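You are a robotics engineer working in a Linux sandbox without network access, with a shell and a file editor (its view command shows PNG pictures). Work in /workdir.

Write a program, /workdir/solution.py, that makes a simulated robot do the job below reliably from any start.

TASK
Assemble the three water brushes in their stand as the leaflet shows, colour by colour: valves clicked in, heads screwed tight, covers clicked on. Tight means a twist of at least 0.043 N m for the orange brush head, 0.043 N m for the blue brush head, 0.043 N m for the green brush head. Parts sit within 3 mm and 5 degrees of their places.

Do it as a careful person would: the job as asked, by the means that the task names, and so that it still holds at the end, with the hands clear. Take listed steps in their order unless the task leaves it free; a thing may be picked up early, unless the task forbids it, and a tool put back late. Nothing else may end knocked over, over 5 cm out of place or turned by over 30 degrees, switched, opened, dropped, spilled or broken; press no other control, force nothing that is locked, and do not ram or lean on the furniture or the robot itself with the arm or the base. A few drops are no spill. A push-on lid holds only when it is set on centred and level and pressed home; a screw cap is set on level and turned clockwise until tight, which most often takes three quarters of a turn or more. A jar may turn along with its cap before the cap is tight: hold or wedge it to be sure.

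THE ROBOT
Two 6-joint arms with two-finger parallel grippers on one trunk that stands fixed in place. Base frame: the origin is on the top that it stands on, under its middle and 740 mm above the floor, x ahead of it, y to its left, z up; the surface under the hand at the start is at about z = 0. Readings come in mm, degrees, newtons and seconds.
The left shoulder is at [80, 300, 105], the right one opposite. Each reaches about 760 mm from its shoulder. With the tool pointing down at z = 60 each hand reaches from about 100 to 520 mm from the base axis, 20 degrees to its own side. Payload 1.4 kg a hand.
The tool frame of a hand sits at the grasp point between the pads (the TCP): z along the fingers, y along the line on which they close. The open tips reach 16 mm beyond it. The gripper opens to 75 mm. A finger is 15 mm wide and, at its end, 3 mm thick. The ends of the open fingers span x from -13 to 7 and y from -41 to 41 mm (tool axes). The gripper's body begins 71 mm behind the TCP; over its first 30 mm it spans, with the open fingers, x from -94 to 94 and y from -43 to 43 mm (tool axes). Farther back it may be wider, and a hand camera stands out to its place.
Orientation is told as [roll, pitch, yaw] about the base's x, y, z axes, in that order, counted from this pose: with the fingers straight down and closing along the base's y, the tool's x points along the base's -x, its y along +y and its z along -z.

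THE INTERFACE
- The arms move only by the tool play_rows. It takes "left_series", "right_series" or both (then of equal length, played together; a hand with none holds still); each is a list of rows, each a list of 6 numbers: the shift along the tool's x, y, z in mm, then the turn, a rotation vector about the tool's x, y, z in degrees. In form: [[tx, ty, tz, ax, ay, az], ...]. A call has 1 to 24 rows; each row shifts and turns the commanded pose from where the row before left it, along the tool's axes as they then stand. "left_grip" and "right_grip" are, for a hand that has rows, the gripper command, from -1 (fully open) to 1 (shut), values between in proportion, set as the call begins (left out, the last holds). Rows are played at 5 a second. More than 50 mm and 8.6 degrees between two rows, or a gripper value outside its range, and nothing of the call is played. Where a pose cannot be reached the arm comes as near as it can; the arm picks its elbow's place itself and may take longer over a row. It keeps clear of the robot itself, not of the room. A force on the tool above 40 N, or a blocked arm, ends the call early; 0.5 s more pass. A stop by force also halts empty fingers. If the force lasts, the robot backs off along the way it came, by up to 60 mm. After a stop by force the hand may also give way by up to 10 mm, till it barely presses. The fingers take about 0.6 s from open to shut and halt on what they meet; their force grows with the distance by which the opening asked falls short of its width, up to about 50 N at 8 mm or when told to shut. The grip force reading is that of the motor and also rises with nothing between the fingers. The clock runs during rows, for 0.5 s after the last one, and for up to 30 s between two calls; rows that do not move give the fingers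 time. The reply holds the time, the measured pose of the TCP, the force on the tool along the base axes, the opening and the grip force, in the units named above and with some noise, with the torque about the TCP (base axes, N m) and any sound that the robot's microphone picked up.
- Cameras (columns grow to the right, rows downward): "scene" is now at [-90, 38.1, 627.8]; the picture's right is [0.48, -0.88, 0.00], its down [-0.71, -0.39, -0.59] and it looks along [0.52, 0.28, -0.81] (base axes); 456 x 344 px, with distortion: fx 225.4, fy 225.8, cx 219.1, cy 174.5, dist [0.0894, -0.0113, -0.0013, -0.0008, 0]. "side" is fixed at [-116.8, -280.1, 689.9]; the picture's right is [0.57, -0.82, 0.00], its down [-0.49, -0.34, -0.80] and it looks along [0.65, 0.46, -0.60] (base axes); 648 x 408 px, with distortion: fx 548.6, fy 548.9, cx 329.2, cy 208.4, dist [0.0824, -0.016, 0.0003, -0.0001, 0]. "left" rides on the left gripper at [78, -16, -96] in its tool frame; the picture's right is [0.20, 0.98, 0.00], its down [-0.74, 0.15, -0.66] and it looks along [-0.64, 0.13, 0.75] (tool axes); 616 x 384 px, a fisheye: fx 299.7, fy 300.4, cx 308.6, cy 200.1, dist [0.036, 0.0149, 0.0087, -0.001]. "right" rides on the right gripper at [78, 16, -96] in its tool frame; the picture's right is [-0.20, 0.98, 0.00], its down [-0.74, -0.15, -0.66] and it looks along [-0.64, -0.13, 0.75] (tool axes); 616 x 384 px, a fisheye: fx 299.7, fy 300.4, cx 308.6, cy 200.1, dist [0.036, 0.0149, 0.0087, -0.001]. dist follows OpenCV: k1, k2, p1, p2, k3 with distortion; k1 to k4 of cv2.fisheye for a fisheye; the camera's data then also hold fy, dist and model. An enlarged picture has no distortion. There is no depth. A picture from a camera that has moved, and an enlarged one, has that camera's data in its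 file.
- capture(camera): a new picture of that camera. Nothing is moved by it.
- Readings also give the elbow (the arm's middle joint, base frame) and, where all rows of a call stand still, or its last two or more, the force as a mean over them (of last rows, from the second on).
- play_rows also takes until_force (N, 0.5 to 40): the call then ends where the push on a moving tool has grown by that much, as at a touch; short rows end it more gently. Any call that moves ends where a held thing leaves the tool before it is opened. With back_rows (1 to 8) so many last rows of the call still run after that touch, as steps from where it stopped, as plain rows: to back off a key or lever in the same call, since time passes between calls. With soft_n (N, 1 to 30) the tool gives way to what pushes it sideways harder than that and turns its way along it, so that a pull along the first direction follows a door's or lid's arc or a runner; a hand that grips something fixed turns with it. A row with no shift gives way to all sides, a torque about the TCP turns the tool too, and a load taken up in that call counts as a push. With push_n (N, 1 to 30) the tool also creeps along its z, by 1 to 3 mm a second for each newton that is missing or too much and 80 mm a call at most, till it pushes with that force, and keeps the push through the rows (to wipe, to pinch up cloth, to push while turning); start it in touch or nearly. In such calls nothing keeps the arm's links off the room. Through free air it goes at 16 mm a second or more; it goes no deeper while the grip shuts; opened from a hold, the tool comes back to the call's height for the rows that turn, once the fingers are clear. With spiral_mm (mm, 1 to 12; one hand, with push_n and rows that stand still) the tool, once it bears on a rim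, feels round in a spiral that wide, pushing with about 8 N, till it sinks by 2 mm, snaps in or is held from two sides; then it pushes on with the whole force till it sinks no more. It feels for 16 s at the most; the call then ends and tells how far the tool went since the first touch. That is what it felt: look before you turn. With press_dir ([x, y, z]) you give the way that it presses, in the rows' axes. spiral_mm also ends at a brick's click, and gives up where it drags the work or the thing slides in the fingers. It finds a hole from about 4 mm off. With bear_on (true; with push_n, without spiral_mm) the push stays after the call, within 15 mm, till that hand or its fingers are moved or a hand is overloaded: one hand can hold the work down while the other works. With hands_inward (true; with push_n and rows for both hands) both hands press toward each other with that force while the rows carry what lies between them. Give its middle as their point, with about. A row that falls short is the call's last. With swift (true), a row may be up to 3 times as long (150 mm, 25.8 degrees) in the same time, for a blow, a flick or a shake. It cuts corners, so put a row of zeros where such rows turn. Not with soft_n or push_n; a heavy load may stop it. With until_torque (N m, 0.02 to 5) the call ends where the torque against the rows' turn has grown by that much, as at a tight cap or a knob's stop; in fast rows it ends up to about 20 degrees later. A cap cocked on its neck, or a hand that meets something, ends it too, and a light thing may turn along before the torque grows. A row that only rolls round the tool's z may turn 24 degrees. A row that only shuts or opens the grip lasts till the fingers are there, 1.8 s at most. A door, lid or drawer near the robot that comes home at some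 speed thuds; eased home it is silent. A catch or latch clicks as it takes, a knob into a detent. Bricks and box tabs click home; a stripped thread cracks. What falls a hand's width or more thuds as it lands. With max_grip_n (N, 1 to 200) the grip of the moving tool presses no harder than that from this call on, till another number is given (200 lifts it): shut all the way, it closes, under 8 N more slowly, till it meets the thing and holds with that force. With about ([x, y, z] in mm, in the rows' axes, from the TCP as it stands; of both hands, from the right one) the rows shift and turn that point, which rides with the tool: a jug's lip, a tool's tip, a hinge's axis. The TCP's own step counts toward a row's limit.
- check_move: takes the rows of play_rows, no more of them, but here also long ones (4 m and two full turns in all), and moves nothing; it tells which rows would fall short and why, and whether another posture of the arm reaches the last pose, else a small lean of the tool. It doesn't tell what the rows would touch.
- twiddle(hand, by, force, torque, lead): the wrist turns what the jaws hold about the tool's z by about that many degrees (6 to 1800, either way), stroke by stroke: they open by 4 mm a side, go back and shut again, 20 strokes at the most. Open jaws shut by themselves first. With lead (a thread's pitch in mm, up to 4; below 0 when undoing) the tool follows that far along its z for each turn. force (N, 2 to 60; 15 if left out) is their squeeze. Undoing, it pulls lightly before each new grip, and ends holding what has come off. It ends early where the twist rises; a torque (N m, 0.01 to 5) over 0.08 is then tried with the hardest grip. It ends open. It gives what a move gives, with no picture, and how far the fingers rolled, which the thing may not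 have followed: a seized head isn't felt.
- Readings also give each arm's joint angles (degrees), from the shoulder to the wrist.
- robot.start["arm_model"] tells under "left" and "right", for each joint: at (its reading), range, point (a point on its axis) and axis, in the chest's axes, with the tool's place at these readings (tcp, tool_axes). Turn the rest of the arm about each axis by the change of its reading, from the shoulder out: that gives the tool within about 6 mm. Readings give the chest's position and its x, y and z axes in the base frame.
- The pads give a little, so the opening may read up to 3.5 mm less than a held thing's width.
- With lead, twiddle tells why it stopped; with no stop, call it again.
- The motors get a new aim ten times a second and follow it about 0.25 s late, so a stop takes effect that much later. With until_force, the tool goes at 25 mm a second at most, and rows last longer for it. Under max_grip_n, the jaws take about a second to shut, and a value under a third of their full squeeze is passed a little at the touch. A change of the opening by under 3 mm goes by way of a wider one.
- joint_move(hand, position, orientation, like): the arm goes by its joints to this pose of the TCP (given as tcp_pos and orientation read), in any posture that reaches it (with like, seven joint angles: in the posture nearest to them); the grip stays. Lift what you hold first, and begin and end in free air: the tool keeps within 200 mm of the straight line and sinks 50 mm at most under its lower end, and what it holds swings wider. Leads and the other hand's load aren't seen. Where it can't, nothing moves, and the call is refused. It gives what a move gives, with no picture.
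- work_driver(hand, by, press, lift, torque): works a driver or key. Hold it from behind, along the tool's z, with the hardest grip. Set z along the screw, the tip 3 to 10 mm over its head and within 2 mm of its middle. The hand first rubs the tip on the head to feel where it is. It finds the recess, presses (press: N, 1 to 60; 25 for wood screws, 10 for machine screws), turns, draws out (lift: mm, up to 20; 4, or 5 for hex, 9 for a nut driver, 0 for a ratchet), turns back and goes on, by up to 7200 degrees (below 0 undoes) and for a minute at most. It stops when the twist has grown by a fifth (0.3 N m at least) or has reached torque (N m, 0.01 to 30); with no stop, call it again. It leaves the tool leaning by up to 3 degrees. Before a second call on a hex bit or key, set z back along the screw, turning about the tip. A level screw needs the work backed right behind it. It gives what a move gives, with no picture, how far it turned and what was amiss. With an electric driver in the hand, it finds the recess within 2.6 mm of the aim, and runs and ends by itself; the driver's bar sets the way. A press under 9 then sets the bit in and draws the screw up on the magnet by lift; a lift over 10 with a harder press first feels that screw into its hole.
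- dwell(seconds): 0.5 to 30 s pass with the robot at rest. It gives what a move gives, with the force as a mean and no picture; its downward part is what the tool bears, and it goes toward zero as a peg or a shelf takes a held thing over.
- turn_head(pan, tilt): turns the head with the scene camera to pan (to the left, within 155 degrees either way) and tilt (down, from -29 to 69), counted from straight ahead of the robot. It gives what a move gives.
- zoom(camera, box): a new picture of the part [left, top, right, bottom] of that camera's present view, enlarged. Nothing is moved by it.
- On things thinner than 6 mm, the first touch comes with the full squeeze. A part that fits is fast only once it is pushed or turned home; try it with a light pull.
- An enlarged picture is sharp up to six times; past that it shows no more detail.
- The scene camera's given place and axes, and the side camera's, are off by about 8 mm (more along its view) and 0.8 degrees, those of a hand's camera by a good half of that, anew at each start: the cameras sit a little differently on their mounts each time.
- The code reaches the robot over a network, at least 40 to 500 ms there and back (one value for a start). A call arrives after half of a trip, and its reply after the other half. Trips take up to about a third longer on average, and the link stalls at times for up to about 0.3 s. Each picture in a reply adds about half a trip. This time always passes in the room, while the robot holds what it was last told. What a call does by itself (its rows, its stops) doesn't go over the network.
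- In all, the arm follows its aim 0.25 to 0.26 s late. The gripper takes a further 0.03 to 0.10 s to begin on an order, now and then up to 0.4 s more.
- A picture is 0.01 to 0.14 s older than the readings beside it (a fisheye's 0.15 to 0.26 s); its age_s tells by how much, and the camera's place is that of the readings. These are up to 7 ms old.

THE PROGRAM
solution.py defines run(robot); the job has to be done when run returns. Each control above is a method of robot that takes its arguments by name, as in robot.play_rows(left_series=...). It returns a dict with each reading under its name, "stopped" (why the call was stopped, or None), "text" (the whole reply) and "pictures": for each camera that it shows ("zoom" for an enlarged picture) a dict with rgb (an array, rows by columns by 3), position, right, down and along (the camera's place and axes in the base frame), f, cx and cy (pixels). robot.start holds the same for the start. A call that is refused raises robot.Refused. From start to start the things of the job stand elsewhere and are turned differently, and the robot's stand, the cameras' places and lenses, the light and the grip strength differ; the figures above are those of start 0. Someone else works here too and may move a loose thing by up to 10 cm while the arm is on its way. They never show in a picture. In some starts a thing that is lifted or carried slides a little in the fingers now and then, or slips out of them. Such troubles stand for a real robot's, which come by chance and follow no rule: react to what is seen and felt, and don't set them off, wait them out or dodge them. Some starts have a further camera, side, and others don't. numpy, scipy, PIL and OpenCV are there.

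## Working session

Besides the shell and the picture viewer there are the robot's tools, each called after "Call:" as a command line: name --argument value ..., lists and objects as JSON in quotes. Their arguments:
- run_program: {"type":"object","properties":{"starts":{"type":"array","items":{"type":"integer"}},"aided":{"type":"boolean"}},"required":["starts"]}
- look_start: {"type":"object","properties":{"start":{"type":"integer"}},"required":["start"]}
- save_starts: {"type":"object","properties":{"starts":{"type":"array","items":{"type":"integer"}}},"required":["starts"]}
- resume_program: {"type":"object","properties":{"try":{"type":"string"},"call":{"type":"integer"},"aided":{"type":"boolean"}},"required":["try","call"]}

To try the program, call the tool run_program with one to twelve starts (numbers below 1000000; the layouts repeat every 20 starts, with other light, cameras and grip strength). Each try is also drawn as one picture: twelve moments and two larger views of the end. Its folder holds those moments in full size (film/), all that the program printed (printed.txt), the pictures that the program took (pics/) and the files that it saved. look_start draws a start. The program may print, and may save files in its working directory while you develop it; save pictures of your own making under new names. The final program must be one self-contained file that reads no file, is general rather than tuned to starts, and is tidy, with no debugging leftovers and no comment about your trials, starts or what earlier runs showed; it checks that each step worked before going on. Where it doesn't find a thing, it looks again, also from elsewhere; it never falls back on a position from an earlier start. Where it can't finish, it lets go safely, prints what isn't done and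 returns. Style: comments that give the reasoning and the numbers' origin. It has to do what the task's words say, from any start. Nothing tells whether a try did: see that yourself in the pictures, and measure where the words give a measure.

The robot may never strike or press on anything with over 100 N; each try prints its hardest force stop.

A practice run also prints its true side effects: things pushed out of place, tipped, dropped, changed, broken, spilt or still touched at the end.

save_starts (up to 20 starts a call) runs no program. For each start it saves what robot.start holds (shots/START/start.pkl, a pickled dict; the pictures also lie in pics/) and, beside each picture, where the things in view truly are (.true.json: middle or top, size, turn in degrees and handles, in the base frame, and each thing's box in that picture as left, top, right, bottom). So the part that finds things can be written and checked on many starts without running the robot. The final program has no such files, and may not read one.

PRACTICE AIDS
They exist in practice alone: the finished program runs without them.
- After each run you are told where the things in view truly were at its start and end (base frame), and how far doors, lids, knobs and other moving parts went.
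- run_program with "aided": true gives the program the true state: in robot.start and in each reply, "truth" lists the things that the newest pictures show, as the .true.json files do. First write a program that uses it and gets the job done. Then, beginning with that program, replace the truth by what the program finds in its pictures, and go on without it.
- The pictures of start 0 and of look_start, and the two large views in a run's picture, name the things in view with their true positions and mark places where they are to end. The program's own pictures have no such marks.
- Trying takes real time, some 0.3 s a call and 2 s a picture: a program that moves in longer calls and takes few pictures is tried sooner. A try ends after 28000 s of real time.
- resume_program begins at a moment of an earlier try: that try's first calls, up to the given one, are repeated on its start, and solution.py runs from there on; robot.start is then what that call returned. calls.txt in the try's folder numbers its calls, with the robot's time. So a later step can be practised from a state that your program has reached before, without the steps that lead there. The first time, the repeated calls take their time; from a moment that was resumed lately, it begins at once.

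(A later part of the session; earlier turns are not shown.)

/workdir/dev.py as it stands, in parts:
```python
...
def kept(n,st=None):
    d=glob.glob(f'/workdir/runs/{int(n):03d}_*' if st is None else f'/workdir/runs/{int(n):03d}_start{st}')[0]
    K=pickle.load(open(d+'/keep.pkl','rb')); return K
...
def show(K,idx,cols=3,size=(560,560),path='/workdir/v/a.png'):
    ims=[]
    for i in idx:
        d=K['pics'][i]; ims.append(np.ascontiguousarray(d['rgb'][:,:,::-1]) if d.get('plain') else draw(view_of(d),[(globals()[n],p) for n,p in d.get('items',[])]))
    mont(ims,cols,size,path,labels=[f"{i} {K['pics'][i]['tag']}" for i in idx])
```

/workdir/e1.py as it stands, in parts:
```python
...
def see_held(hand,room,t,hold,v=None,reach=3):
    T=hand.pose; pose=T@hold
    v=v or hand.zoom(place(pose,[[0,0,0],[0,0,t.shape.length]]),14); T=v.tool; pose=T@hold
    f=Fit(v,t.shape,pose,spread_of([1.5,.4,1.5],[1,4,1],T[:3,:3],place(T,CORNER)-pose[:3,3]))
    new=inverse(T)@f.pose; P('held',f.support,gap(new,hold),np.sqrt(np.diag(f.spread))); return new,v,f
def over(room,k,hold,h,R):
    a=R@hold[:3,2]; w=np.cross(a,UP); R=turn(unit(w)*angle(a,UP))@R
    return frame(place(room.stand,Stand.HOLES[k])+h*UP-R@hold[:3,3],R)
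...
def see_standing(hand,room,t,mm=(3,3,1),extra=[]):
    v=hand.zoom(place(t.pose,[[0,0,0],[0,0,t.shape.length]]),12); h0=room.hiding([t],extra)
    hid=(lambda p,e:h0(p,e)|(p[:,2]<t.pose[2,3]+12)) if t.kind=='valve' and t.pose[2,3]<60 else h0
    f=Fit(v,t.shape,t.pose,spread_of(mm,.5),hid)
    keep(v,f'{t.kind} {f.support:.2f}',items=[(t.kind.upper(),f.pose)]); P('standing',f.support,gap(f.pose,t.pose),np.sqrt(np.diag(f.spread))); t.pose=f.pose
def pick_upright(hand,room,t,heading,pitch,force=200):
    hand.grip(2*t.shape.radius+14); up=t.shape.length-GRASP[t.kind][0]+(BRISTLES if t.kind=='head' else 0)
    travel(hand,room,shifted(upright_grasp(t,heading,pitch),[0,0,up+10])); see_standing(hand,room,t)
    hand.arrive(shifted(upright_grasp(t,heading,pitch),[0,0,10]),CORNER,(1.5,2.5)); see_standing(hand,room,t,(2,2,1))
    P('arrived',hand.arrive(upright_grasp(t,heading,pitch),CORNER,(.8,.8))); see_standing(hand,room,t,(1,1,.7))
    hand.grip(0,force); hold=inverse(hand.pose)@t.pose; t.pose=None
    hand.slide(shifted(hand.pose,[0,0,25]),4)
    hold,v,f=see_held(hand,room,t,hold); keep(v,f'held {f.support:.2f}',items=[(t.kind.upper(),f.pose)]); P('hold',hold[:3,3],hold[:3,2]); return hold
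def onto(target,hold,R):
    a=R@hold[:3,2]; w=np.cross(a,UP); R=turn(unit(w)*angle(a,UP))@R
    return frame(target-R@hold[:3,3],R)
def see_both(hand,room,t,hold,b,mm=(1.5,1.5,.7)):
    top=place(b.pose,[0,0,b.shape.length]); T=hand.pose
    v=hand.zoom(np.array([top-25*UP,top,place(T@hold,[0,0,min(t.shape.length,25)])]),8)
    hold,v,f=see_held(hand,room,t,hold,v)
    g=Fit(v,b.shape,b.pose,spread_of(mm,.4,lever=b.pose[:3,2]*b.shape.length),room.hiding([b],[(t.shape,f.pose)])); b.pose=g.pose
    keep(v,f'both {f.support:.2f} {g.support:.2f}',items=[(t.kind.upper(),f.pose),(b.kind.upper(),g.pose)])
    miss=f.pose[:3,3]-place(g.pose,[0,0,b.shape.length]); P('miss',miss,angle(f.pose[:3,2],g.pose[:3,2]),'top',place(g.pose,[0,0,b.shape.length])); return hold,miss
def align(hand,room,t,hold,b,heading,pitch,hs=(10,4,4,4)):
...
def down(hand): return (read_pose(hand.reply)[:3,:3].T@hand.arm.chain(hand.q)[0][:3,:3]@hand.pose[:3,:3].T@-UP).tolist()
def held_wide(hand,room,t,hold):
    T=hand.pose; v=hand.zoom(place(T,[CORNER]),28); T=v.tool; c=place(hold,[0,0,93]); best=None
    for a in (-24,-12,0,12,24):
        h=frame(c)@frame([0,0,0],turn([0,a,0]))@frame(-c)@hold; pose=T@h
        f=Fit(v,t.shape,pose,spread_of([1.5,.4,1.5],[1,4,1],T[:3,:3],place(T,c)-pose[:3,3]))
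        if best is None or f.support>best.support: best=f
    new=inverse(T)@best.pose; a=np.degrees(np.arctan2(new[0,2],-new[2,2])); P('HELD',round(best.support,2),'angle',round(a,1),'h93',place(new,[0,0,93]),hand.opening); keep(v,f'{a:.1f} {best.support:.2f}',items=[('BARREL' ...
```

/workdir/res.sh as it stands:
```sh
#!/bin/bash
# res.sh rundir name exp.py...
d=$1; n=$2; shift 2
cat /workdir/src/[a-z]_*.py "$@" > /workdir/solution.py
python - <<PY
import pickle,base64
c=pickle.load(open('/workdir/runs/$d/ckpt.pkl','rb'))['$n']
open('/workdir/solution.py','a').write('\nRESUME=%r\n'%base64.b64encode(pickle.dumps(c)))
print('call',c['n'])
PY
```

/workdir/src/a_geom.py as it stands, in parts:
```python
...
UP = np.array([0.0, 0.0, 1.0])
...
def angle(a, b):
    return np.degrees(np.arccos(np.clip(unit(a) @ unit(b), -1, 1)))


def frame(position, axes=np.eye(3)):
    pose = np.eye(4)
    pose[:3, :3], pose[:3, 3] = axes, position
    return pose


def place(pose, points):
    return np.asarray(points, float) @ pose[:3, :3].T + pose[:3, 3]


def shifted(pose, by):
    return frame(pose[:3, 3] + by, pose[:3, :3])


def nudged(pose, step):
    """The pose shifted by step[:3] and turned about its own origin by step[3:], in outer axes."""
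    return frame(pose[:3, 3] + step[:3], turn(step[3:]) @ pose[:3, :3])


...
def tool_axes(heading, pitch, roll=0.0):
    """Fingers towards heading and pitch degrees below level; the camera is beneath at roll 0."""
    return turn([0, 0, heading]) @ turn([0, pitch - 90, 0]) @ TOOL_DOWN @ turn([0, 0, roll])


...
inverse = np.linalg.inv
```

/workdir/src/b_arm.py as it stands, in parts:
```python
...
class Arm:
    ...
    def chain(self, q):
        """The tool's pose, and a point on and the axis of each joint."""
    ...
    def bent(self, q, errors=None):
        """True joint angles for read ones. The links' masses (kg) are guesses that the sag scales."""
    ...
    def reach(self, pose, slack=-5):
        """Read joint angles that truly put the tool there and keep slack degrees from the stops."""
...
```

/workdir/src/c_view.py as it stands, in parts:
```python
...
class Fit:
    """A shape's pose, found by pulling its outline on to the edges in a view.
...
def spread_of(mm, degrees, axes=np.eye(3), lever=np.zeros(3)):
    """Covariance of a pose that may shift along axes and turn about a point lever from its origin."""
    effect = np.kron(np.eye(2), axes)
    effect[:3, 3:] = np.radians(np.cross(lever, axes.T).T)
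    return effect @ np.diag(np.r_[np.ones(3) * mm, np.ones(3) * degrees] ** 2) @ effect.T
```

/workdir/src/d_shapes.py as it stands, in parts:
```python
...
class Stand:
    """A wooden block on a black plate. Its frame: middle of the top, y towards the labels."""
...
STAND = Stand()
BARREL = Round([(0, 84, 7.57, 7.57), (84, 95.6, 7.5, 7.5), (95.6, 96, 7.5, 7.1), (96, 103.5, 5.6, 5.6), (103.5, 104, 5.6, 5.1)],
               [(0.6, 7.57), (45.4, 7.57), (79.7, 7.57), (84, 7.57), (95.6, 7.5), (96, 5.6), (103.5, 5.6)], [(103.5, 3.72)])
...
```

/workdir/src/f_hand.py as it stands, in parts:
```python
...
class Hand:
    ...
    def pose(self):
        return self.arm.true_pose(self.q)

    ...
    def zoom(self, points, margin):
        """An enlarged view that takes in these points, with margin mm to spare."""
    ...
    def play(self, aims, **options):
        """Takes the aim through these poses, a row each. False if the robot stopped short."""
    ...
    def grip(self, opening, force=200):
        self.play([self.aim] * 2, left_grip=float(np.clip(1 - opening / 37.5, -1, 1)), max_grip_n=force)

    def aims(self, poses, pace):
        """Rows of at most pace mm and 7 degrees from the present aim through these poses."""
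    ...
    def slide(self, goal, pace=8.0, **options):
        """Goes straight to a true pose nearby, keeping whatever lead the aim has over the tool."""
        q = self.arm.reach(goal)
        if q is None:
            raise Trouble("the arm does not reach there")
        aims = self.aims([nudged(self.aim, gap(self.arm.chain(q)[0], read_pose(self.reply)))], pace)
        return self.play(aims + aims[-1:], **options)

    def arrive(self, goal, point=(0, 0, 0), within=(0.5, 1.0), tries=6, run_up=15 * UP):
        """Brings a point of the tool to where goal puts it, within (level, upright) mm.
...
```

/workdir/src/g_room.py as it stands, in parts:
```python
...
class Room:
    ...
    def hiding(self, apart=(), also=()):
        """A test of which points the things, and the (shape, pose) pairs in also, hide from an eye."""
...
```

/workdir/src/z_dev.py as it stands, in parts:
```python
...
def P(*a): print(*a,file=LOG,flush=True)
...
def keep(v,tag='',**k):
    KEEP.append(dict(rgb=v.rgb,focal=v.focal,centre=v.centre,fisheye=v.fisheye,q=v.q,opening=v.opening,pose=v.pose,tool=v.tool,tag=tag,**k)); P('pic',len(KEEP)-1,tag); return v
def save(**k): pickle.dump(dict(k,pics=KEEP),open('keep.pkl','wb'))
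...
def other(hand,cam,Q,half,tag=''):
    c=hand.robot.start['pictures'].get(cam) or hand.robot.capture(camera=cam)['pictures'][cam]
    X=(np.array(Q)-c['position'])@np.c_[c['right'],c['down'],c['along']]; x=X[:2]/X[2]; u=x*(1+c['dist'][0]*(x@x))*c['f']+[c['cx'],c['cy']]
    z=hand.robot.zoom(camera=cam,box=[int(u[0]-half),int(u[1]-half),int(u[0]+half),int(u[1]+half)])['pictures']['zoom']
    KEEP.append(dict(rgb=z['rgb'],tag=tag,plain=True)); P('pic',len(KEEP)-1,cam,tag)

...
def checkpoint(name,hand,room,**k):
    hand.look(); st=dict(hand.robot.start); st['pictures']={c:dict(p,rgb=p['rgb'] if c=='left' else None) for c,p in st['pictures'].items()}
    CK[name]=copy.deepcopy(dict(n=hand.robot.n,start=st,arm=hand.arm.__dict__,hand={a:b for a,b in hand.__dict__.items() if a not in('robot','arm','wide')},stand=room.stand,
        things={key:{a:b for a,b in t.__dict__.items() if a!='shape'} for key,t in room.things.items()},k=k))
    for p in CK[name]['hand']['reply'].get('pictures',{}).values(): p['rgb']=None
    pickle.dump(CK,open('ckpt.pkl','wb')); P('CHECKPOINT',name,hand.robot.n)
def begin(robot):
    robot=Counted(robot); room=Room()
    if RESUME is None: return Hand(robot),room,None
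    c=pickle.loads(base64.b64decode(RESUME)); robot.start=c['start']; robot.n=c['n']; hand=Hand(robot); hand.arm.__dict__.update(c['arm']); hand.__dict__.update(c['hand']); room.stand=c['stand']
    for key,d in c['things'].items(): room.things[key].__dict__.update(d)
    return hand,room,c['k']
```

```bash
cd /workdir; cat x1.py x3.py x4.py x5.py; cat mont.py; cat runs/024_start0/log.txt | cut -c1-200 | head -90
```

```text
def run(robot):
    hand,room,K=begin(robot); arm=hand.arm
    try:
        if K is None: devcal(hand,room); checkpoint('cal',hand,room)
        t=room.things['blue','barrel']; k=1
        hold=barrel_over(hand,room,t,k); checkpoint('over',hand,room,hold=hold)
        other(hand,'side',[485,180,70],50,'over')
        for i in range(8):
            hand.slide(shifted(hand.pose,[0,0,-3 if i<3 else -6]),2); P('bottom',place(inverse(room.stand),place(hand.pose,hold[:3,3])))
            if i in(2,7): other(hand,'side',[485,180,70],50,'down'); keep(hand.zoom(place(hand.pose@hold,[[0,0,0],[0,0,104]]),14),'down')
    finally: save()
def run(robot):
    hand,room,K=begin(robot); arm=hand.arm
    try:
        hold=K['hold']; b=room.things['blue','barrel']
        for i in range(5):
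            hand.slide(shifted(hand.pose,[0,0,-11]),2); P('bottom',place(inverse(room.stand),place(hand.pose,hold[:3,3])))
        hand.play([nudged(read_pose(hand.reply),hand.lead)]*3); hand.grip(32); hand.slide(shifted(hand.pose,[0,0,30]))
        b.pose=frame(place(room.stand,Stand.HOLES[1]-[0,0,31.5])); see_standing(hand,room,b,(1,1,1))
        checkpoint('barrel',hand,room)
        t=room.things['blue','valve']; hold=pick_upright(hand,room,t,-10,60); 
        hold=align(hand,room,t,hold,b,-30,60); checkpoint('valve_over',hand,room,hold=hold)
        for i in range(8):
            hand.slide(shifted(hand.pose,[0,0,-4 if i<3 else -10]),2); P('bottom',place(hand.pose,hold[:3,3])-place(b.pose,[0,0,104]))
            if i in(2,4,7): see_both(hand,room,t,hold,b)
    finally: save()
def run(robot):
    hand,room,K=begin(robot); arm=hand.arm
    try:
        hold=K['hold']; t=b=room.things['blue','barrel']; R=tool_axes(-80,60,180)
        hand.slide(shifted(hand.pose,[0,0,11]),2); hold=held_wide(hand,room,t,hold)
        for off in ([0,0],[1.5,0],[0,1.5],[0,-1.5],[-1.5,0],[0,3],[0,-3],[20,0]):
            hand.arrive(shifted(over(room,1,hold,3,R),np.r_[off,0]),hold[:3,3],(.4,1.5),4); P('OFF',off,place(inverse(room.stand),place(hand.pose,hold[:3,3])))
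            for i in range(2):
                hand.slide(shifted(hand.pose,[0,0,-8]),2); P('bottom',place(inverse(room.stand),place(hand.pose,hold[:3,3])))
            hold=held_wide(hand,room,t,hold)
            if off[0]==20:
                for d in ([0,5,0],[0,5,0],[0,-10,0],[0,-10,0]): hand.slide(shifted(hand.pose,d),2); hold=held_wide(hand,room,t,hold)
            hand.slide(shifted(hand.pose,[0,0,25]),4)
    finally: save()
def held_wide(hand,room,t,hold):
    T=hand.pose; v=hand.zoom(place(T,[CORNER]),28); T=v.tool; c=place(hold,[0,0,93]); best=None
    for a in (-24,-12,0,12,24):
        h=frame(c)@frame([0,0,0],turn([0,a,0]))@frame(-c)@hold; pose=T@h
        f=Fit(v,t.shape,pose,spread_of([1.5,.4,1.5],[1,4,1],T[:3,:3],place(T,c)-pose[:3,3]))
        if best is None or f.support>best.support: best=f
    new=inverse(T)@best.pose; a=np.degrees(np.arctan2(new[0,2],-new[2,2])); P('HELD',round(best.support,2),'angle',round(a,1),'h93',place(new,[0,0,93]),hand.opening); keep(v,f'{a:.1f} {best.support:.2f}',items=[('BARREL',best.pose)]); return new
def run(robot):
    hand,room,K=begin(robot); arm=hand.arm
    try:
        if K is None: devcal(hand,room); checkpoint('cal',hand,room)
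        for colour,pull in (('blue',0),('green',16)):
            t=room.things[colour,'barrel']; hand.grip(30)
            G=lambda h,d,p: frame(place(t.pose,[0,0,h])-d*UP-tool_axes(0,p)@CORNER,tool_axes(0,p))
            p=next(p for p in range(50,30,-1) if all((q:=arm.reach(x,3)) is not None and q[2]>27 for x in (G(98,7,p),G(98,-20,p))))
            P('pitch',p)
            travel(hand,room,G(98.5,-20,p)); see_lying(hand,room,t); hand.arrive(G(98.5,-5,p),CORNER,(2,3)); see_lying(hand,room,t)
            hand.arrive(G(98.5,7,p),CORNER,(.8,1)); see_lying(hand,room,t)
            if pull:
                hand.play([hand.aim]*6,left_grip=1,max_grip_n=10)
                if hand.opening>17: P('posts'); continue
                hand.slide(shifted(hand.pose,[-pull,0,2]),3); hand.grip(30); t.pose=shifted(t.pose,[-pull,0,0]); see_lying(hand,room,t)
                hand.arrive(G(86,8,p),CORNER,(.8,1)); see_lying(hand,room,t)
            hand.grip(0); hold=inverse(hand.pose)@t.pose
            if hand.opening>17: P('posts'); hand.grip(30); continue
            hold=held_wide(hand,room,t,hold); low=hand.pose
            for i in range(3):
                hand.slide(shifted(hand.pose,[-4,0,10]),4); hold=held_wide(hand,room,t,hold)
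            hand.robot.dwell(seconds=5); hold=held_wide(hand,room,t,hold)
            hand.slide(shifted(low,[0,0,2]),4); hand.grip(30); hand.slide(shifted(hand.pose,[-20,0,30]))
    finally: save()
import sys,pickle,glob,cv2,numpy as np
def lastrun(k=1): return sorted(glob.glob('/workdir/runs/*'),key=lambda s:int(s.split('/')[-1].split('_')[0]))[-k]
def rundir(n): return glob.glob(f'/workdir/runs/{int(n):03d}_*')[0]
def mont(ims,cols,size,path='/workdir/v/a.png',labels=None):
    out=[]
    for i,im in enumerate(ims):
        h,w=im.shape[:2]; s=min(size[0]/w,size[1]/h); t=np.zeros((size[1],size[0],3),np.uint8)
        im=cv2.resize(im,(int(w*s),int(h*s)),interpolation=cv2.INTER_AREA if s<1 else cv2.INTER_CUBIC); t[:im.shape[0],:im.shape[1]]=im
        if labels: cv2.putText(t,str(labels[i]),(4,14),0,0.45,(0,255,255),1)
        out.append(t)
    while len(out)%cols: out.append(np.zeros_like(out[0]))
    cv2.imwrite(path,np.vstack([np.hstack(out[i:i+cols]) for i in range(0,len(out),cols)]))
if __name__=='__main__':
    L=pickle.load(open(rundir(sys.argv[1])+'/log.pkl','rb'))
    if len(sys.argv)==2:
        for i,c in enumerate(L): print(i,c['cam'],c['tag'],c['rgb'].shape,c['f'])
    else:
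        idx=eval(sys.argv[2]); cols=int(sys.argv[3]); size=eval(sys.argv[4])
        mont([np.ascontiguousarray(L[i]['rgb'][::-1,::-1,::-1] if L[i]['cam']=='left' else L[i]['rgb'][:,:,::-1]) for i in idx],cols,size,labels=[f"{i} {L[i]['tag']}" for i in idx])
   . 0.0  [393.33 296.14 108.44] lead  F [-0.4, 0.1, 0.7] [0.0, 0.02, -0.03] g 74.9 0.0 
   . 159.6  [481.58 189.98 167.76] lead [-1.7 -0.6 -1.5] F [-1.9, -0.6, -0.8] [-0.02, -0.01, 0.03] g 13.7 49.6 
HELD 0.97 angle 48.0 h93 [-2.52  0.02 12.74] 13.7
pic 0 48.0 0.97
   . 164.8  [480.97 189.44 153.31] lead [-1.2 -0.6 -1.6] F [-0.3, 0.4, -0.7] [0.0, 0.04, 0.01] g 13.7 50.2 
   . 168.7  [481.89 189.03 152.89] lead [-2.  -0.7 -2.4] F [-0.2, -0.3, 0.8] [0.03, 0.07, 0.0] g 13.7 50.3 
   . 172.6  [480.69 189.52 152.25] lead [-1.2 -1.4 -2.3] F [-1.3, -0.3, 0.1] [0.02, 0.0, -0.02] g 13.7 50.3 
   . 176.5  [480.89 188.93 151.74] lead [-1.2 -1.2 -1.9] F [0.8, 0.0, 0.8] [0.03, -0.01, -0.02] g 13.7 49.9 
OFF [0, 0] [-0.23 -0.19  2.74]
   . 178.4  [481.51 188.12 149.98] lead [-1.7 -0.4 -8.3] F [0.6, 0.8, 3.0] [0.08, 0.05, 0.05] g 13.7 50.4 
bottom [ 1.47 -2.06  1.12]
   . 180.3  [482.37 186.62 149.45] lead [ -2.5   1.1 -15.8] F [1.0, 0.5, 3.3] [0.05, 0.1, -0.01] g 13.7 49.7 
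bottom [ 3.64 -6.07  0.9 ]
HELD 0.97 angle 48.1 h93 [-2.5   0.03 12.73] 13.7
pic 1 48.1 0.97
   . 183.4  [480.68 187.13 158.55] lead [-1.   0.6  0.2] F [-1.0, 0.0, -1.1] [-0.1, -0.01, 0.0] g 13.7 49.9 
   . 187.1  [481.55 187.43 155.12] lead [-0.1  0.3 -5.2] F [0.8, -0.4, -0.3] [-0.06, 0.01, -0.01] g 13.7 49.4 
   . 191.0  [482.77 189.32 150.38] lead [-0.4 -0.3 -3.3] F [-0.1, 0.4, 1.7] [0.08, 0.01, 0.03] g 13.7 50.1 
   . 194.9  [482.46 189.12 150.39] lead [-0.2 -0.4 -2.4] F [0.4, 0.6, 0.9] [0.02, -0.01, -0.01] g 13.7 50.3 
   . 198.8  [483.07 188.83 151.39] lead [-0.7 -0.3 -2.4] F [-0.1, 0.6, 1.0] [-0.04, 0.03, 0.0] g 13.7 49.7 
OFF [1.5, 0] [1.81 0.55 2.37]
   . 200.8  [483.6  188.32 150.06] lead [-1.2  0.2 -9.2] F [0.9, 0.3, 3.1] [0.1, 0.06, -0.01] g 13.7 49.9 
bottom [ 3.38 -1.41  1.18]
   . 202.7  [483.95 187.12 149.6 ] lead [ -1.5   1.4 -16.8] F [0.7, 0.9, 4.0] [0.07, 0.07, 0.01] g 13.7 50.2 
bottom [ 5.29 -4.51  0.97]
HELD 0.96 angle 48.2 h93 [-2.46  0.01 12.67] 13.7
pic 2 48.2 0.96
   . 205.7  [481.97 187.73 158.62] lead [ 0.3  0.8 -0.7] F [-0.5, -0.4, -0.6] [-0.06, 0.0, -0.02] g 13.7 50.2 
   . 209.4  [480.42 188.82 151.97] lead [ 0.2  1.2 -2.7] F [-0.2, 0.1, 0.5] [-0.05, 0.04, -0.01] g 13.7 50.5 
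   . 213.3  [480.88 190.61 151.07] lead [ 0.3  0.8 -1.9] F [0.0, -0.8, 0.2] [-0.07, -0.01, 0.0] g 13.7 50.2 
   . 217.2  [480.58 190.32 152.07] lead [ 0.7  0.9 -2.4] F [0.4, 0.4, 0.5] [-0.02, -0.02, 0.01] g 13.7 50.1 
   . 221.1  [481.48 190.22 151.02] lead [ 0.1  1.1 -1.5] F [0.2, 0.1, 1.1] [-0.06, 0.01, -0.01] g 13.7 50.5 
OFF [0, 1.5] [0.9  1.73 2.09]
   . 223.0  [481.92 188.92 150.09] lead [-0.2  2.4 -8.6] F [1.6, 1.3, 2.2] [0.02, 0.1, 0.02] g 13.7 50.0 
bottom [ 2.27 -1.23  1.34]
   . 224.9  [482.76 188.41 149.55] lead [ -1.    2.9 -16.2] F [1.9, 1.5, 4.4] [0.05, 0.08, 0.01] g 13.7 50.3 
bottom [ 4.2  -3.55  1.03]
HELD 0.97 angle 48.4 h93 [-2.49  0.02 12.72] 13.7
pic 3 48.4 0.97
   . 228.1  [481.47 189.62 158.93] lead [ 0.1  1.7 -0.4] F [-0.2, 0.2, -1.4] [-0.04, -0.06, -0.01] g 13.7 50.2 
   . 231.8  [481.22 187.83 153.02] lead [ 0.2  0.6 -2.9] F [-0.2, -0.1, 0.1] [-0.05, 0.0, -0.03] g 13.7 49.7 
OFF [0, -1.5] [-0.01 -1.71  4.14]
   . 233.7  [482.22 188.21 150.07] lead [-0.8  0.2 -8. ] F [-1.8, -0.5, 1.8] [0.06, 0.03, 0.03] g 13.7 49.7 
bottom [ 2.04 -2.03  1.28]
   . 235.6  [482.26 185.53 149.4 ] lead [ -0.7   2.9 -15.5] F [-0.9, 0.3, 4.3] [0.07, 0.04, 0.0] g 13.7 49.4 
bottom [ 3.64 -6.24  0.83]
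HELD 0.96 angle 48.4 h93 [-2.46  0.02 12.68] 13.7
pic 4 48.4 0.96
   . 238.8  [480.89 186.93 160.71] lead [ 0.5  1.5 -1.6] F [0.2, 0.5, 0.0] [-0.05, -0.05, -0.02] g 13.7 49.6 
   . 242.3  [478.87 188.02 148.95] lead [0.9 1.5 0.2] F [0.2, -0.3, 0.4] [-0.05, 0.02, -0.02] g 13.7 49.3 
   . 246.2  [479.49 189.02 152.62] lead [ 1.   1.3 -0.9] F [1.3, 0.8, 0.3] [-0.01, 0.02, -0.02] g 13.7 50.1 
   . 250.1  [479.59 188.62 152.21] lead [ 0.9  1.6 -1. ] F [0.6, 0.3, -0.6] [0.0, 0.0, -0.02] g 13.7 49.6 
OFF [-1.5, 0] [-1.4   0.22  3.29]
   . 252.0  [478.74 188.32 145.42] lead [ 1.8  1.9 -2.2] F [-1.3, 0.0, 0.8] [-0.01, 0.03, 0.01] g 13.7 49.9 
bottom [-1.86 -0.04 -3.51]
   . 253.9  [478.69 188.91 137.35] lead [ 1.8  1.3 -2.2] F [-0.7, -0.5, 0.1] [-0.04, 0.03, -0.04] g 13.7 50.3 
bottom [ -1.86   0.52 -11.58]
HELD 0.96 angle 48.5 h93 [-2.48  0.01 12.7 ] 13.7
pic 5 48.5 0.96
   . 257.1  [479.91 188.63 155.83] lead [0.5 1.6 4.4] F [0.4, -0.3, -0.1] [0.02, -0.05, 0.0] g 13.7 50.4 
   . 260.8  [480.6  191.11 153.12] lead [ 1.4  2.3 -2.1] F [-1.2, 0.7, 0.6] [-0.04, -0.01, 0.0] g 13.7 49.7 
OFF [0, 3] [0.14 2.85 4.18]
   . 262.7  [481.51 190.9  150.01] lead [ 0.6  2.5 -7.1] F [1.3, 0.1, 2.2] [0.07, 0.01, 0.03] g 13.7 50.0 
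bottom [1.78 1.48 1.18]
   . 264.6  [481.15 190.09 149.48] lead [  1.    3.3 -14.6] F [0.3, 0.7, 3.1] [0.07, 0.09, 0.02] g 13.7 50.0 
bottom [ 2.38 -1.16  0.87]
HELD 0.97 angle 48.5 h93 [-2.49  0.02 12.71] 13.7
pic 6 48.5 0.97
   . 267.8  [481.2  191.1  161.52] lead [ 0.8  2.3 -1.6] F [-0.9, -0.1, -0.8] [-0.06, -0.05, 0.01] g 13.7 50.1 
   . 271.4  [481.23 186.73 152.31] lead [ 1.3  1.4 -2.4] F [0.2, 0.1, -0.2] [-0.02, 0.02, -0.01] g 13.7 49.8 
OFF [0, -3] [ 0.12 -3.26  3.51]
   . 273.4  [481.95 185.63 149.98] lead [ 0.6  2.5 -8.1] F [1.3, 1.7, 2.7] [0.04, 0.05, 0.03] g 13.7 50.2 
bottom [ 1.88 -5.44  1.3 ]
   . 275.3  [482.29 184.73 149.53] lead [  0.3   3.4 -15.8] F [1.8, 1.5, 3.9] [0.1, 0.09, -0.03] g 13.7 50.0 
bottom [ 3.51 -8.11  1.1 ]
HELD 0.96 angle 48.6 h93 [-2.46  0.02 12.69] 13.7
pic 7 48.6 0.96
   . 278.4  [480.91 185.64 159.03] lead [ 1.6  2.5 -0.1] F [-0.5, 0.3, -1.0] [-0.07, -0.03, -0.01] g 13.7 50.6 
   . 282.5  [500.46 188.34 151.48] lead [ 1.9  2.  -2. ] F [-0.4, 0.2, 0.1] [0.0, 0.01, -0.01] g 13.7 50.2 
   . 286.4  [501.26 188.74 151.98] lead [ 1.7  2.2 -2.2] F [0.7, 0.1, 0.0] [-0.03, 0.01, -0.02] g 13.7 49.8 
OFF [20, 0] [19.98 -0.04  3.21]
   . 288.3  [501.38 187.44 150.33] lead [ 1.6  3.5 -8.6] F [1.3, 1.4, 3.5] [0.1, 0.06, -0.04] g 13.7 50.2 
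bottom [21.21 -2.59  1.7 ]
   . 290.2  [501.82 186.73 149.28] lead [  1.3   4.2 -15.6] F [0.2, 0.9, 4.7] [0.08, 0.13, 0.03] g 13.7 49.2 
bottom [22.81 -4.9   0.85]
HELD 0.97 angle 48.7 h93 [-2.48  0.02 12.71] 13.7
pic 8 48.7 0.97
   . 292.6  [501.73 189.32 149.51] lead [  1.3   6.6 -15.9] F [-1.0, -0.1, 2.7] [0.04, 0.03, 0.01] g 13.7 49.1 
HELD 0.97 angle 48.7 h93 [-2.47  0.02 12.7 ] 13.7
pic 9 48.7 0.97
```

View /workdir/start0/pics/000_side.png

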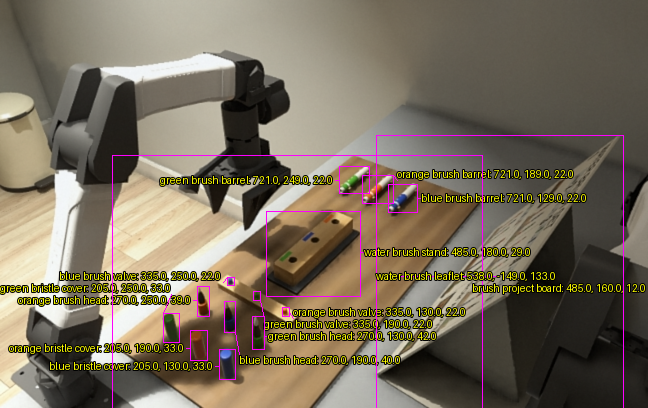

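```bash
cd /workdir; cat > x6.py <<'E'
def run(robot):
    hand,room,K=begin(robot); arm=hand.arm
    try:
        hold=K['hold']; t=b=room.things['blue','barrel']; R=tool_axes(-80,60,180)
        hand.slide(shifted(hand.pose,[0,0,11]),2); hold=held_wide(hand,room,t,hold)
        bottom=lambda: place(inverse(room.stand),place(hand.pose,hold[:3,3]))
        for off,n in (([0.5,0],5),([-1.5,2.5],8),([-4,-1],8)):
            hand.arrive(shifted(over(room,1,hold,3,R),np.r_[off,0]),hold[:3,3],(.6,1.5),3); P('OFF',off,bottom())
            hand.play([hand.aim]*3,push_n=n,spiral_mm=4,press_dir=down(hand)); P('bottom',bottom(),hand.reply['text'])
            hold=held_wide(hand,room,t,hold); other(hand,'side',[485,180,70],50,'down')
            hand.slide(shifted(hand.pose,[0,0,12-bottom()[2]]),4); P('bottom',bottom())
    finally: save()
E
./res.sh 020_start0 over e1.py x6.py; ls runs | tail -3
```

```text
call 62
023_start1
023_start2
024_start0
```

Call:
resume_program --try "020_start0" --call 62

```text
start 0: the program ran to its end; ended at 264 s after 23 calls; force stops 0; side effects: brushes barrel blue is still touched; picture: runs/025_start0/film.png
truly, at the start (base frame, mm): orange brush barrel middle [721.0, 189.0, 22.0], turned 90.0 degrees; blue brush barrel middle [721.0, 129.0, 22.0], turned 90.0 degrees; green brush barrel middle [721.0, 249.0, 22.0], turned 90.0 degrees; orange brush valve middle [335.0, 130.0, 22.0], turned 180.0 degrees; orange brush head middle [270.0, 250.0, 39.0], turned 180.0 degrees; orange bristle cover middle [205.0, 190.0, 33.0], turned 180.0 degrees; blue brush valve middle [335.0, 250.0, 22.0], turned 180.0 degrees; blue brush head middle [270.0, 190.0, 40.0], turned 180.0 degrees; blue bristle cover middle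 [205.0, 130.0, 33.0], turned 180.0 degrees; green brush valve middle [335.0, 190.0, 22.0], turned 180.0 degrees; green brush head middle [270.0, 130.0, 42.0], turned 180.0 degrees; green bristle cover middle [205.0, 250.0, 33.0], turned 180.0 degrees; water brush stand middle [485.0, 180.0, 29.0], turned 180.0 degrees; brush project board middle [485.0, 160.0, 12.0], turned 180.0 degrees; water brush leaflet middle [538.0, -149.0, 133.0], turned 178.0 degrees
truly, at the end (base frame, mm): orange brush barrel middle [721.0, 189.0, 22.0], turned 90.0 degrees; blue brush barrel middle [484.0, 170.0, 101.0], turned -83.0 degrees; green brush barrel middle [721.0, 249.0, 22.0], turned 90.0 degrees; orange brush valve middle [335.0, 130.0, 22.0], turned 180.0 degrees; orange brush head middle [270.0, 250.0, 39.0], turned 180.0 degrees; orange bristle cover middle [205.0, 190.0, 33.0], turned 180.0 degrees; blue brush valve middle [335.0, 250.0, 22.0], turned 180.0 degrees; blue brush head middle [270.0, 190.0, 40.0], turned -180.0 degrees; blue bristle cover middle [205.0, 130.0, 33.0], turned 180.0 degrees; green brush valve middle [335.0, 190.0, 22.0], turned 180.0 degrees; green brush head middle [270.0, 130.0, 42.0], turned 180.0 degrees; green bristle cover middle [205.0, 250.0, 33.0], turned 180.0 degrees; water brush stand middle [485.0, 180.0, 29.0], turned 180.0 degrees; brush project board middle [485.0, 160.0, 12.0], turned 180.0 degrees; water brush leaflet middle [538.0, -149.0, 133.0], turned 178.0 degrees
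```

```bash
cd /workdir; cut -c1-600 runs/025_start0/log.txt | grep -vE "^(left_|right_|chest|head)"; python -c "
from dev import *
K=kept(25); show(K,range(len(K['pics'])),4,(400,400))"
```

```text
   . 0.0  [393.33 296.14 108.44] lead  F [-0.4, 0.1, 0.7] [0.0, 0.02, -0.03] g 74.9 0.0 
   . 159.6  [482.18 189.89 167.16] lead [-2.3 -0.5 -0.9] F [-1.9, -0.6, -0.9] [-0.02, -0.02, 0.02] g 13.7 49.6 
HELD 0.98 angle 48.0 h93 [-2.51  0.02 12.73] 13.7
pic 0 48.0 0.98
   . 164.9  [481.28 189.54 153.23] lead [-1.  -0.7 -1.5] F [-0.3, 0.5, 0.1] [0.04, 0.02, 0.0] g 13.7 49.7 
   . 168.8  [482.18 189.13 151.9 ] lead [-1.6 -0.9 -1.3] F [0.5, 1.3, 0.3] [0.04, -0.01, 0.01] g 13.7 50.3 
   . 172.7  [481.77 189.42 150.82] lead [-1.5 -1.4 -0.2] F [0.6, -0.3, -0.1] [0.05, 0.01, 0.0] g 13.7 49.8 
OFF [0.5, 0] [0.45 0.81 1.8 ]
   . 190.9  [482.28 188.27 146.79] lead [-1.7 -0.3  3.8] F [-0.7, 0.6, 6.8] [-0.06, 0.01, -0.02] g 13.7 50.5 the left tool went since the first touch: [0.4, 1.5, -1.1]
bottom [  7.76 -12.18  -0.3 ] time_s: 190.9
left joints allow a turn about the tool's z of: [220.0, -10.0]
the left tool went since the first touch: [0.4, 1.5, -1.1]
HELD 0.96 angle 50.7 h93 [-2.29 -0.   12.52] 13.7
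pic 1 50.7 0.96
pic 2 side down
   . 193.8  [483.53 186.48 147.72] lead [-1.4  1.8 11.4] F [-0.3, -0.2, 3.3] [-0.07, -0.03, -0.03] g 13.7 49.7 
bottom [ 7.59 -7.71  0.17]
   . 197.5  [481.73 187.68 147.57] lead [-3.7  2.9  2.8] F [0.7, -0.7, 6.6] [-0.01, 0.01, 0.06] g 13.7 50.1 
   . 201.6  [479.32 189.9  135.64] lead [-3.4  4.4 18.2] F [1.7, -2.2, 0.8] [-0.21, -0.13, 0.01] g 13.7 49.8 
   . 205.9  [479.03 190.99 136.65] lead [-3.1  4.5 26.7] F [2.4, -1.2, 0.2] [-0.16, -0.15, 0.02] g 13.7 49.6 
OFF [-1.5, 2.5] [ -4.17   4.8  -11.93]
   . 225.1  [478.53 193.46 114.09] lead [-2.3  1.9 49.4] F [3.6, 0.6, 9.9] [-0.1, 0.08, -0.01] g 13.7 50.2 the left tool went since the first touch: [0.6, 0.9, -1.4]
bottom [  0.54  -6.18 -32.81] time_s: 225.1
left joints allow a turn about the tool's z of: [220.0, -20.0]
the left tool went since the first touch: [0.6, 0.9, -1.4]
HELD 0.96 angle 56.7 h93 [-2.13 -0.   12.39] 13.7
pic 3 56.7 0.96
pic 4 side down
   . 229.7  [479.01 190.57 117.69] lead [-1.   3.  41.7] F [1.4, -1.8, 0.0] [-0.24, -0.17, -0.01] g 13.7 49.6 
bottom [ -6.79  10.98 -29.94]
   . 234.0  [477.48 191.96 127.34] lead [-4.3  1.4 43.8] F [1.8, -0.1, 0.9] [-0.07, -0.08, -0.02] g 13.7 50.0 
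   . 238.5  [476.99 193.59 138.73] lead [-4.6 -2.7 53. ] F [1.7, 0.9, 0.2] [0.11, -0.02, 0.04] g 13.7 49.7 
   . 242.7  [474.06 186.82 149.31] lead [-1.7  1.4 49.4] F [1.0, 0.1, 1.5] [0.01, 0.05, 0.02] g 13.7 49.5 
OFF [-4, -1] [-10.    -3.37   2.06]
   . 261.0  [474.31 188.04 143.67] lead [-1.4  0.1 55.1] F [1.7, 5.3, 10.8] [0.0, 0.2, -0.07] g 13.7 50.0 the left tool went since the first touch: [0.9, 0.5, -2.2]
bottom [ -2.36 -19.87  -0.14] time_s: 261.0
left joints allow a turn about the tool's z of: [220.0, -20.0]
the left tool went since the first touch: [0.9, 0.5, -2.2]
HELD 0.98 angle 59.4 h93 [-1.85  0.04 12.28] 13.7
pic 5 59.4 0.98
pic 6 side down
   . 263.9  [475.05 185.38 144.21] lead [-0.9  2.7 12. ] F [-0.3, 1.2, 6.5] [-0.17, -0.01, -0.01] g 13.7 49.5 
bottom [ -2.27 -16.39  -0.41]
```

View /workdir/v/a.png

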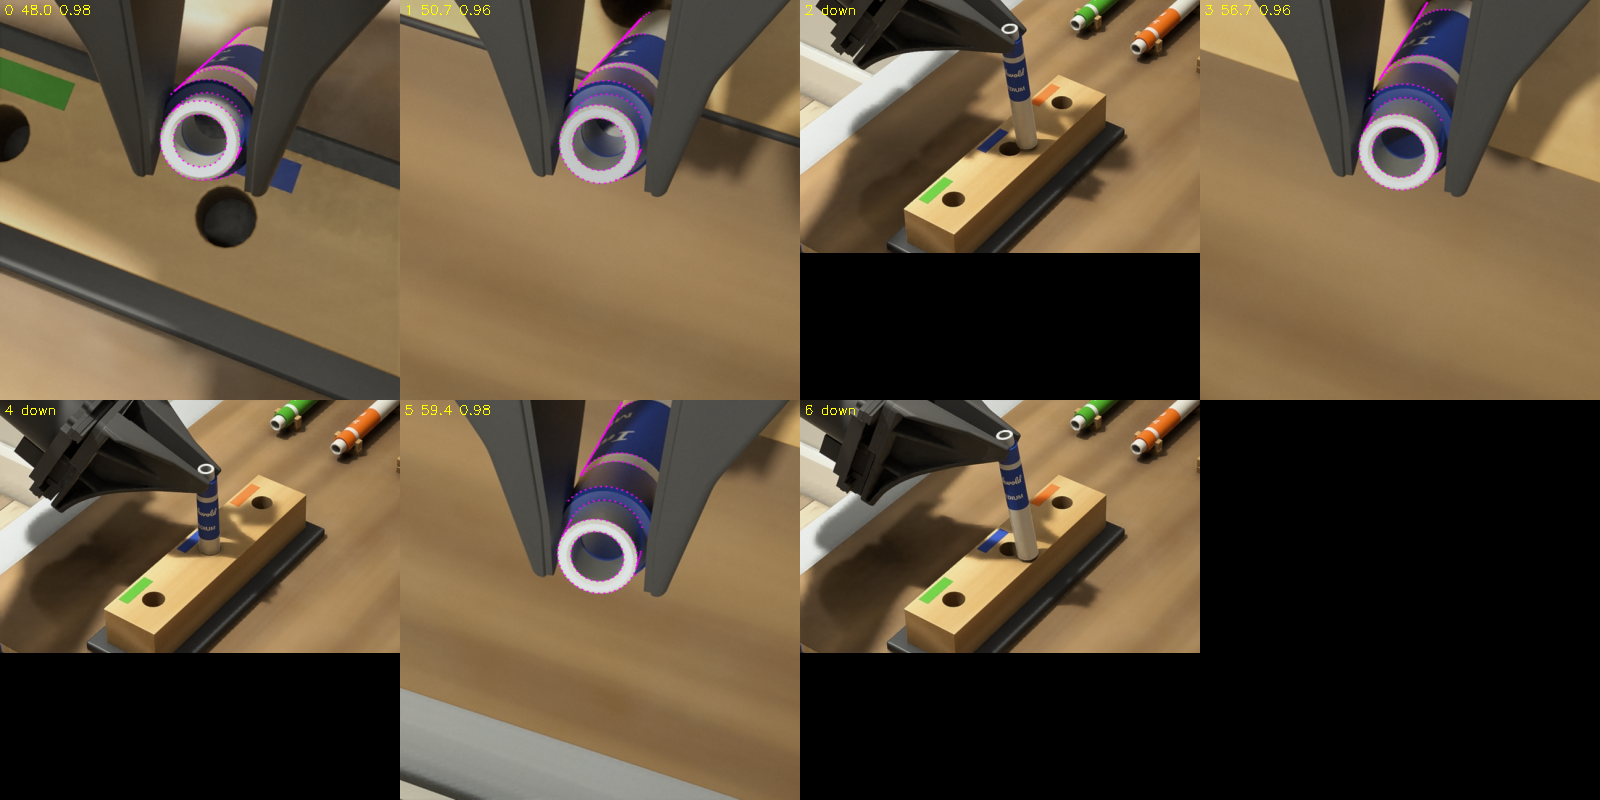

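```bash
cd /workdir; cat >> e1.py <<'E'
STIFF=np.array([80,80,80,10,10,10.])
def pressed(hand,goal,point,force,torque=np.zeros(3)):
    arm=hand.arm; q=arm.reach(goal); tool,pts,axes=arm.chain(arm.bent(q))
    tau=np.cross(axes,place(tool,point)-pts)@force/1000+axes@torque
    return nudged(arm.chain(q+np.degrees(tau/STIFF))[0],hand.lead)
def see_over(hand,room,t,hold,k):
    hole=place(room.stand,Stand.HOLES[k])
    v=hand.zoom(np.array([hole+[-60,0,0],hole+[60,0,0]]),10)
    hold,v,f=see_held(hand,room,t,hold,v)
    g=Fit(v,STAND,room.stand,spread_of([1.5,1.5,1],.25),room.hiding(also=[(BARREL,f.pose)])); room.stand=g.pose
    keep(v,f'over {f.support:.2f} {g.support:.2f}',items=[('BARREL',f.pose),('STAND',g.pose)])
    miss=f.pose[:3,3]-place(g.pose,Stand.HOLES[k]); P('miss',miss,angle(f.pose[:3,2],g.pose[:3,2]),'hole',place(g.pose,Stand.HOLES[k])); return hold,miss
E
cat > x6.py <<'E'
def run(robot):
    hand,room,K=begin(robot); arm=hand.arm
    try:
        hold=K['hold']; t=b=room.things['blue','barrel']; R=tool_axes(-80,60,180)
        hand.slide(shifted(hand.pose,[0,0,11]),2); hold=held_wide(hand,room,t,hold)
        bottom=lambda: place(inverse(room.stand),place(hand.pose,hold[:3,3]))
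        hand.arrive(over(room,1,hold,4,R),hold[:3,3],(.6,1.5),3); hold,miss=see_over(hand,room,t,hold,1)
        for off in ([0,0],[1.5,0],[0,1.5],[-1.5,0],[0,-1.5],[2,2],[-2,-2],[2,-2],[-2,2],[0,0]):
            hand.arrive(shifted(over(room,1,hold,3,R),np.r_[off,0]),hold[:3,3],(.6,1.5),2); hold,miss=see_over(hand,room,t,hold,1)
            G=shifted(over(room,1,hold,0,R),np.r_[off,0]); foot=hold[:3,3]
            hand.play([pressed(hand,shifted(G,[0,0,z]),foot,-f*UP) for z,f in ((2,0),(1,0),(0,0),(-1,.3),(-1,.8),(-1,1.2),(-1,1.5),(-1,1.5))]); a=bottom()
            if a[2]>-2.5:
                hand.play([pressed(hand,shifted(G,[r*np.cos(th),r*np.sin(th),-1]),foot,-1.5*UP) for r,th in zip(np.r_[np.linspace(1,5,20),3,1,0,0],np.arange(24)*np.pi/4)])
            P('RESULT',off,miss,a,bottom())
            hand.play(hand.aims([pressed(hand,shifted(G,[0,0,15]),foot,0*UP)],4))
    finally: save()
E
./res.sh 020_start0 over e1.py x6.py
```

```text
call 62
```

Call:
resume_program --try "020_start0" --call 62

```text
start 0: the program ran to its end; ended at 337 s after 63 calls; force stops 0; side effects: brushes barrel blue is still touched; picture: runs/026_start0/film.png
truly, at the start (base frame, mm): orange brush barrel middle [721.0, 189.0, 22.0], turned 90.0 degrees; blue brush barrel middle [721.0, 129.0, 22.0], turned 90.0 degrees; green brush barrel middle [721.0, 249.0, 22.0], turned 90.0 degrees; orange brush valve middle [335.0, 130.0, 22.0], turned 180.0 degrees; orange brush head middle [270.0, 250.0, 39.0], turned 180.0 degrees; orange bristle cover middle [205.0, 190.0, 33.0], turned 180.0 degrees; blue brush valve middle [335.0, 250.0, 22.0], turned 180.0 degrees; blue brush head middle [270.0, 190.0, 40.0], turned 180.0 degrees; blue bristle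 cover middle [205.0, 130.0, 33.0], turned 180.0 degrees; green brush valve middle [335.0, 190.0, 22.0], turned 180.0 degrees; green brush head middle [270.0, 130.0, 42.0], turned 180.0 degrees; green bristle cover middle [205.0, 250.0, 33.0], turned 180.0 degrees; water brush stand middle [485.0, 180.0, 29.0], turned 180.0 degrees; brush project board middle [485.0, 160.0, 12.0], turned 180.0 degrees; water brush leaflet middle [538.0, -149.0, 133.0], turned 178.0 degrees
truly, at the end (base frame, mm): orange brush barrel middle [721.0, 189.0, 22.0], turned 90.0 degrees; blue brush barrel middle [485.0, 179.0, 106.0], turned -86.0 degrees; green brush barrel middle [721.0, 249.0, 22.0], turned 90.0 degrees; orange brush valve middle [335.0, 130.0, 22.0], turned 180.0 degrees; orange brush head middle [270.0, 250.0, 39.0], turned -180.0 degrees; orange bristle cover middle [205.0, 190.0, 33.0], turned 180.0 degrees; blue brush valve middle [335.0, 250.0, 22.0], turned -180.0 degrees; blue brush head middle [270.0, 190.0, 40.0], turned 180.0 degrees; blue bristle cover middle [205.0, 130.0, 33.0], turned 180.0 degrees; green brush valve middle [335.0, 190.0, 22.0], turned -180.0 degrees; green brush head middle [270.0, 130.0, 42.0], turned -180.0 degrees; green bristle cover middle [205.0, 250.0, 33.0], turned 180.0 degrees; water brush stand middle [485.0, 180.0, 29.0], turned -180.0 degrees; brush project board middle [485.0, 160.0, 12.0], turned 180.0 degrees; water brush leaflet middle [538.0, -149.0, 133.0], turned 178.0 degrees
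```

```bash
cd /workdir; grep -E "RESULT|miss|HELD" runs/026_start0/log.txt
```

```text
HELD 0.98 angle 48.0 h93 [-2.51  0.02 12.73] 13.7
miss [ 1.45 -0.17  3.03] 0.3791406582649503 hole [481.85 181.11  45.69]
miss [ 1.65 -0.03  2.58] 0.3835106914152756 hole [481.77 181.06  45.7 ]
RESULT [0, 0] [ 1.65 -0.03  2.58] [-1.8   0.86 -5.17] [-1.8   0.86 -5.17]
miss [ 2.56 -0.9   4.78] 0.6171467485125575 hole [481.42 180.94  45.83]
RESULT [1.5, 0] [ 2.56 -0.9   4.78] [ 2.48 -1.06  0.91] [ 3.06 -2.1   0.87]
miss [0.86 1.38 3.46] 0.5160999956739682 hole [481.38 180.76  45.35]
RESULT [0, 1.5] [0.86 1.38 3.46] [ 0.01  2.2  -0.25] [-1.48  2.   -7.74]
miss [-0.12  0.57  3.22] 0.2702714543010419 hole [481.16 179.79  45.49]
RESULT [-1.5, 0] [-0.12  0.57  3.22] [-1.64  1.5  -5.41] [-1.64  1.5  -5.41]
miss [ 1.2  -2.79  4.99] 0.3160609453710494 hole [480.97 179.6   45.41]
RESULT [0, -1.5] [ 1.2  -2.79  4.99] [ 0.72 -2.61  1.14] [ 0.9  -3.48  1.21]
miss [ 3.12 -0.5   2.77] 0.4159737866050952 hole [481.55 181.46  45.58]
RESULT [2, 2] [ 3.12 -0.5   2.77] [2.45 1.68 1.09] [2.88 0.39 1.  ]
miss [ 0.37 -0.32  3.55] 0.5824589403567589 hole [481.   179.8   45.35]
RESULT [-2, -2] [ 0.37 -0.32  3.55] [-1.72 -1.04  0.14] [-1.82 -0.63 -7.8 ]
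miss [ 2.52 -3.22  1.89] 0.1687039937566001 hole [481.22 180.47  45.82]
RESULT [2, -2] [ 2.52 -3.22  1.89] [ 2.14 -3.89  0.93] [ 2.56 -4.6   0.95]
miss [-1.22  1.01  4.96] 0.28386416094406725 hole [481.63 181.08  45.48]
RESULT [-2, 2] [-1.22  1.01  4.96] [-2.04  2.37 -0.13] [-2.04  1.04 -0.41]
miss [1.39 1.29 2.89] 0.36820758003871906 hole [481.2  179.68  45.25]
RESULT [0, 0] [1.39 1.29 2.89] [-1.9   1.06 -6.63] [-1.9   1.06 -6.63]
```

```bash
cd /workdir; cat >> e1.py <<'E'
def dip(hand,G,foot,F=1.5):
    hand.play([pressed(hand,shifted(G,[0,0,z]),foot,-f*F*UP) for z,f in ((2,0),(1,0),(0,0),(-1,.2),(-1,.5),(-1,.8),(-1,1),(-1,1))])
def ramp(hand,G,foot,z0,z1,f0,f1,n=8,**o):
    return hand.play([pressed(hand,shifted(G,[0,0,z0+(z1-z0)*s]),foot,-(f0+(f1-f0)*s)*UP) for s in np.r_[np.linspace(0,1,n+1)[1:],1]],**o)
E
cat > x7.py <<'E'
def run(robot):
    hand,room,K=begin(robot); arm=hand.arm
    try:
        hold=K['hold']; t=b=room.things['blue','barrel']; R=tool_axes(-80,60,180)
        hand.slide(shifted(hand.pose,[0,0,11]),2); hold=held_wide(hand,room,t,hold)
        bottom=lambda: place(inverse(room.stand),place(hand.pose,hold[:3,3]))
        for i in range(10):
            hand.arrive(over(room,1,hold,3,R),hold[:3,3],(.6,1.5),2); hold,miss=see_over(hand,room,t,hold,1)
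            if np.hypot(*miss[:2])>1.3: continue
            G=over(room,1,hold,0,R); dip(hand,G,hold[:3,3]); P('RESULT',miss,bottom())
            if bottom()[2]<-2.5: break
        ramp(hand,G,hold[:3,3],-4,-32,1.5,3,12); P('bottom',bottom()); ramp(hand,G,hold[:3,3],-32,-32,3,6); P('bottom',bottom()); z=bottom()[2]; ramp(hand,G,hold[:3,3],-32,z,6,0); P('bottom',bottom())
        hand.grip(32); hand.slide(shifted(hand.pose,[0,0,30]))
        b.pose=frame(place(room.stand,Stand.HOLES[1]-[0,0,31.5])); see_standing(hand,room,b,(1,1,1))
        checkpoint('barrel',hand,room)
        t=room.things['blue','valve']; hold=pick_upright(hand,room,t,-10,60); 
        hold=align(hand,room,t,hold,b,-30,60); checkpoint('valve_over',hand,room,hold=hold)
        top=lambda: place(b.pose,[0,0,104]); foot=hold[:3,3]; G=onto(top(),hold,tool_axes(-30,60)); rel=lambda: place(hand.pose,foot)-top()
        dip(hand,G,foot); P('REL',rel()); see_both(hand,room,t,hold,b); z,f=-1,1.5
        for f1 in (3,5,8,12,16):
            z1=min(z,rel()[2]-2); ramp(hand,G,foot,z,z1,f,f1); z,f=z1,f1; P('REL',f,rel()); see_both(hand,room,t,hold,b)
            if 'heard' in hand.reply['text']: break
    finally: save()
E
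./res.sh 020_start0 over e1.py x7.py
```

```text
call 62
```

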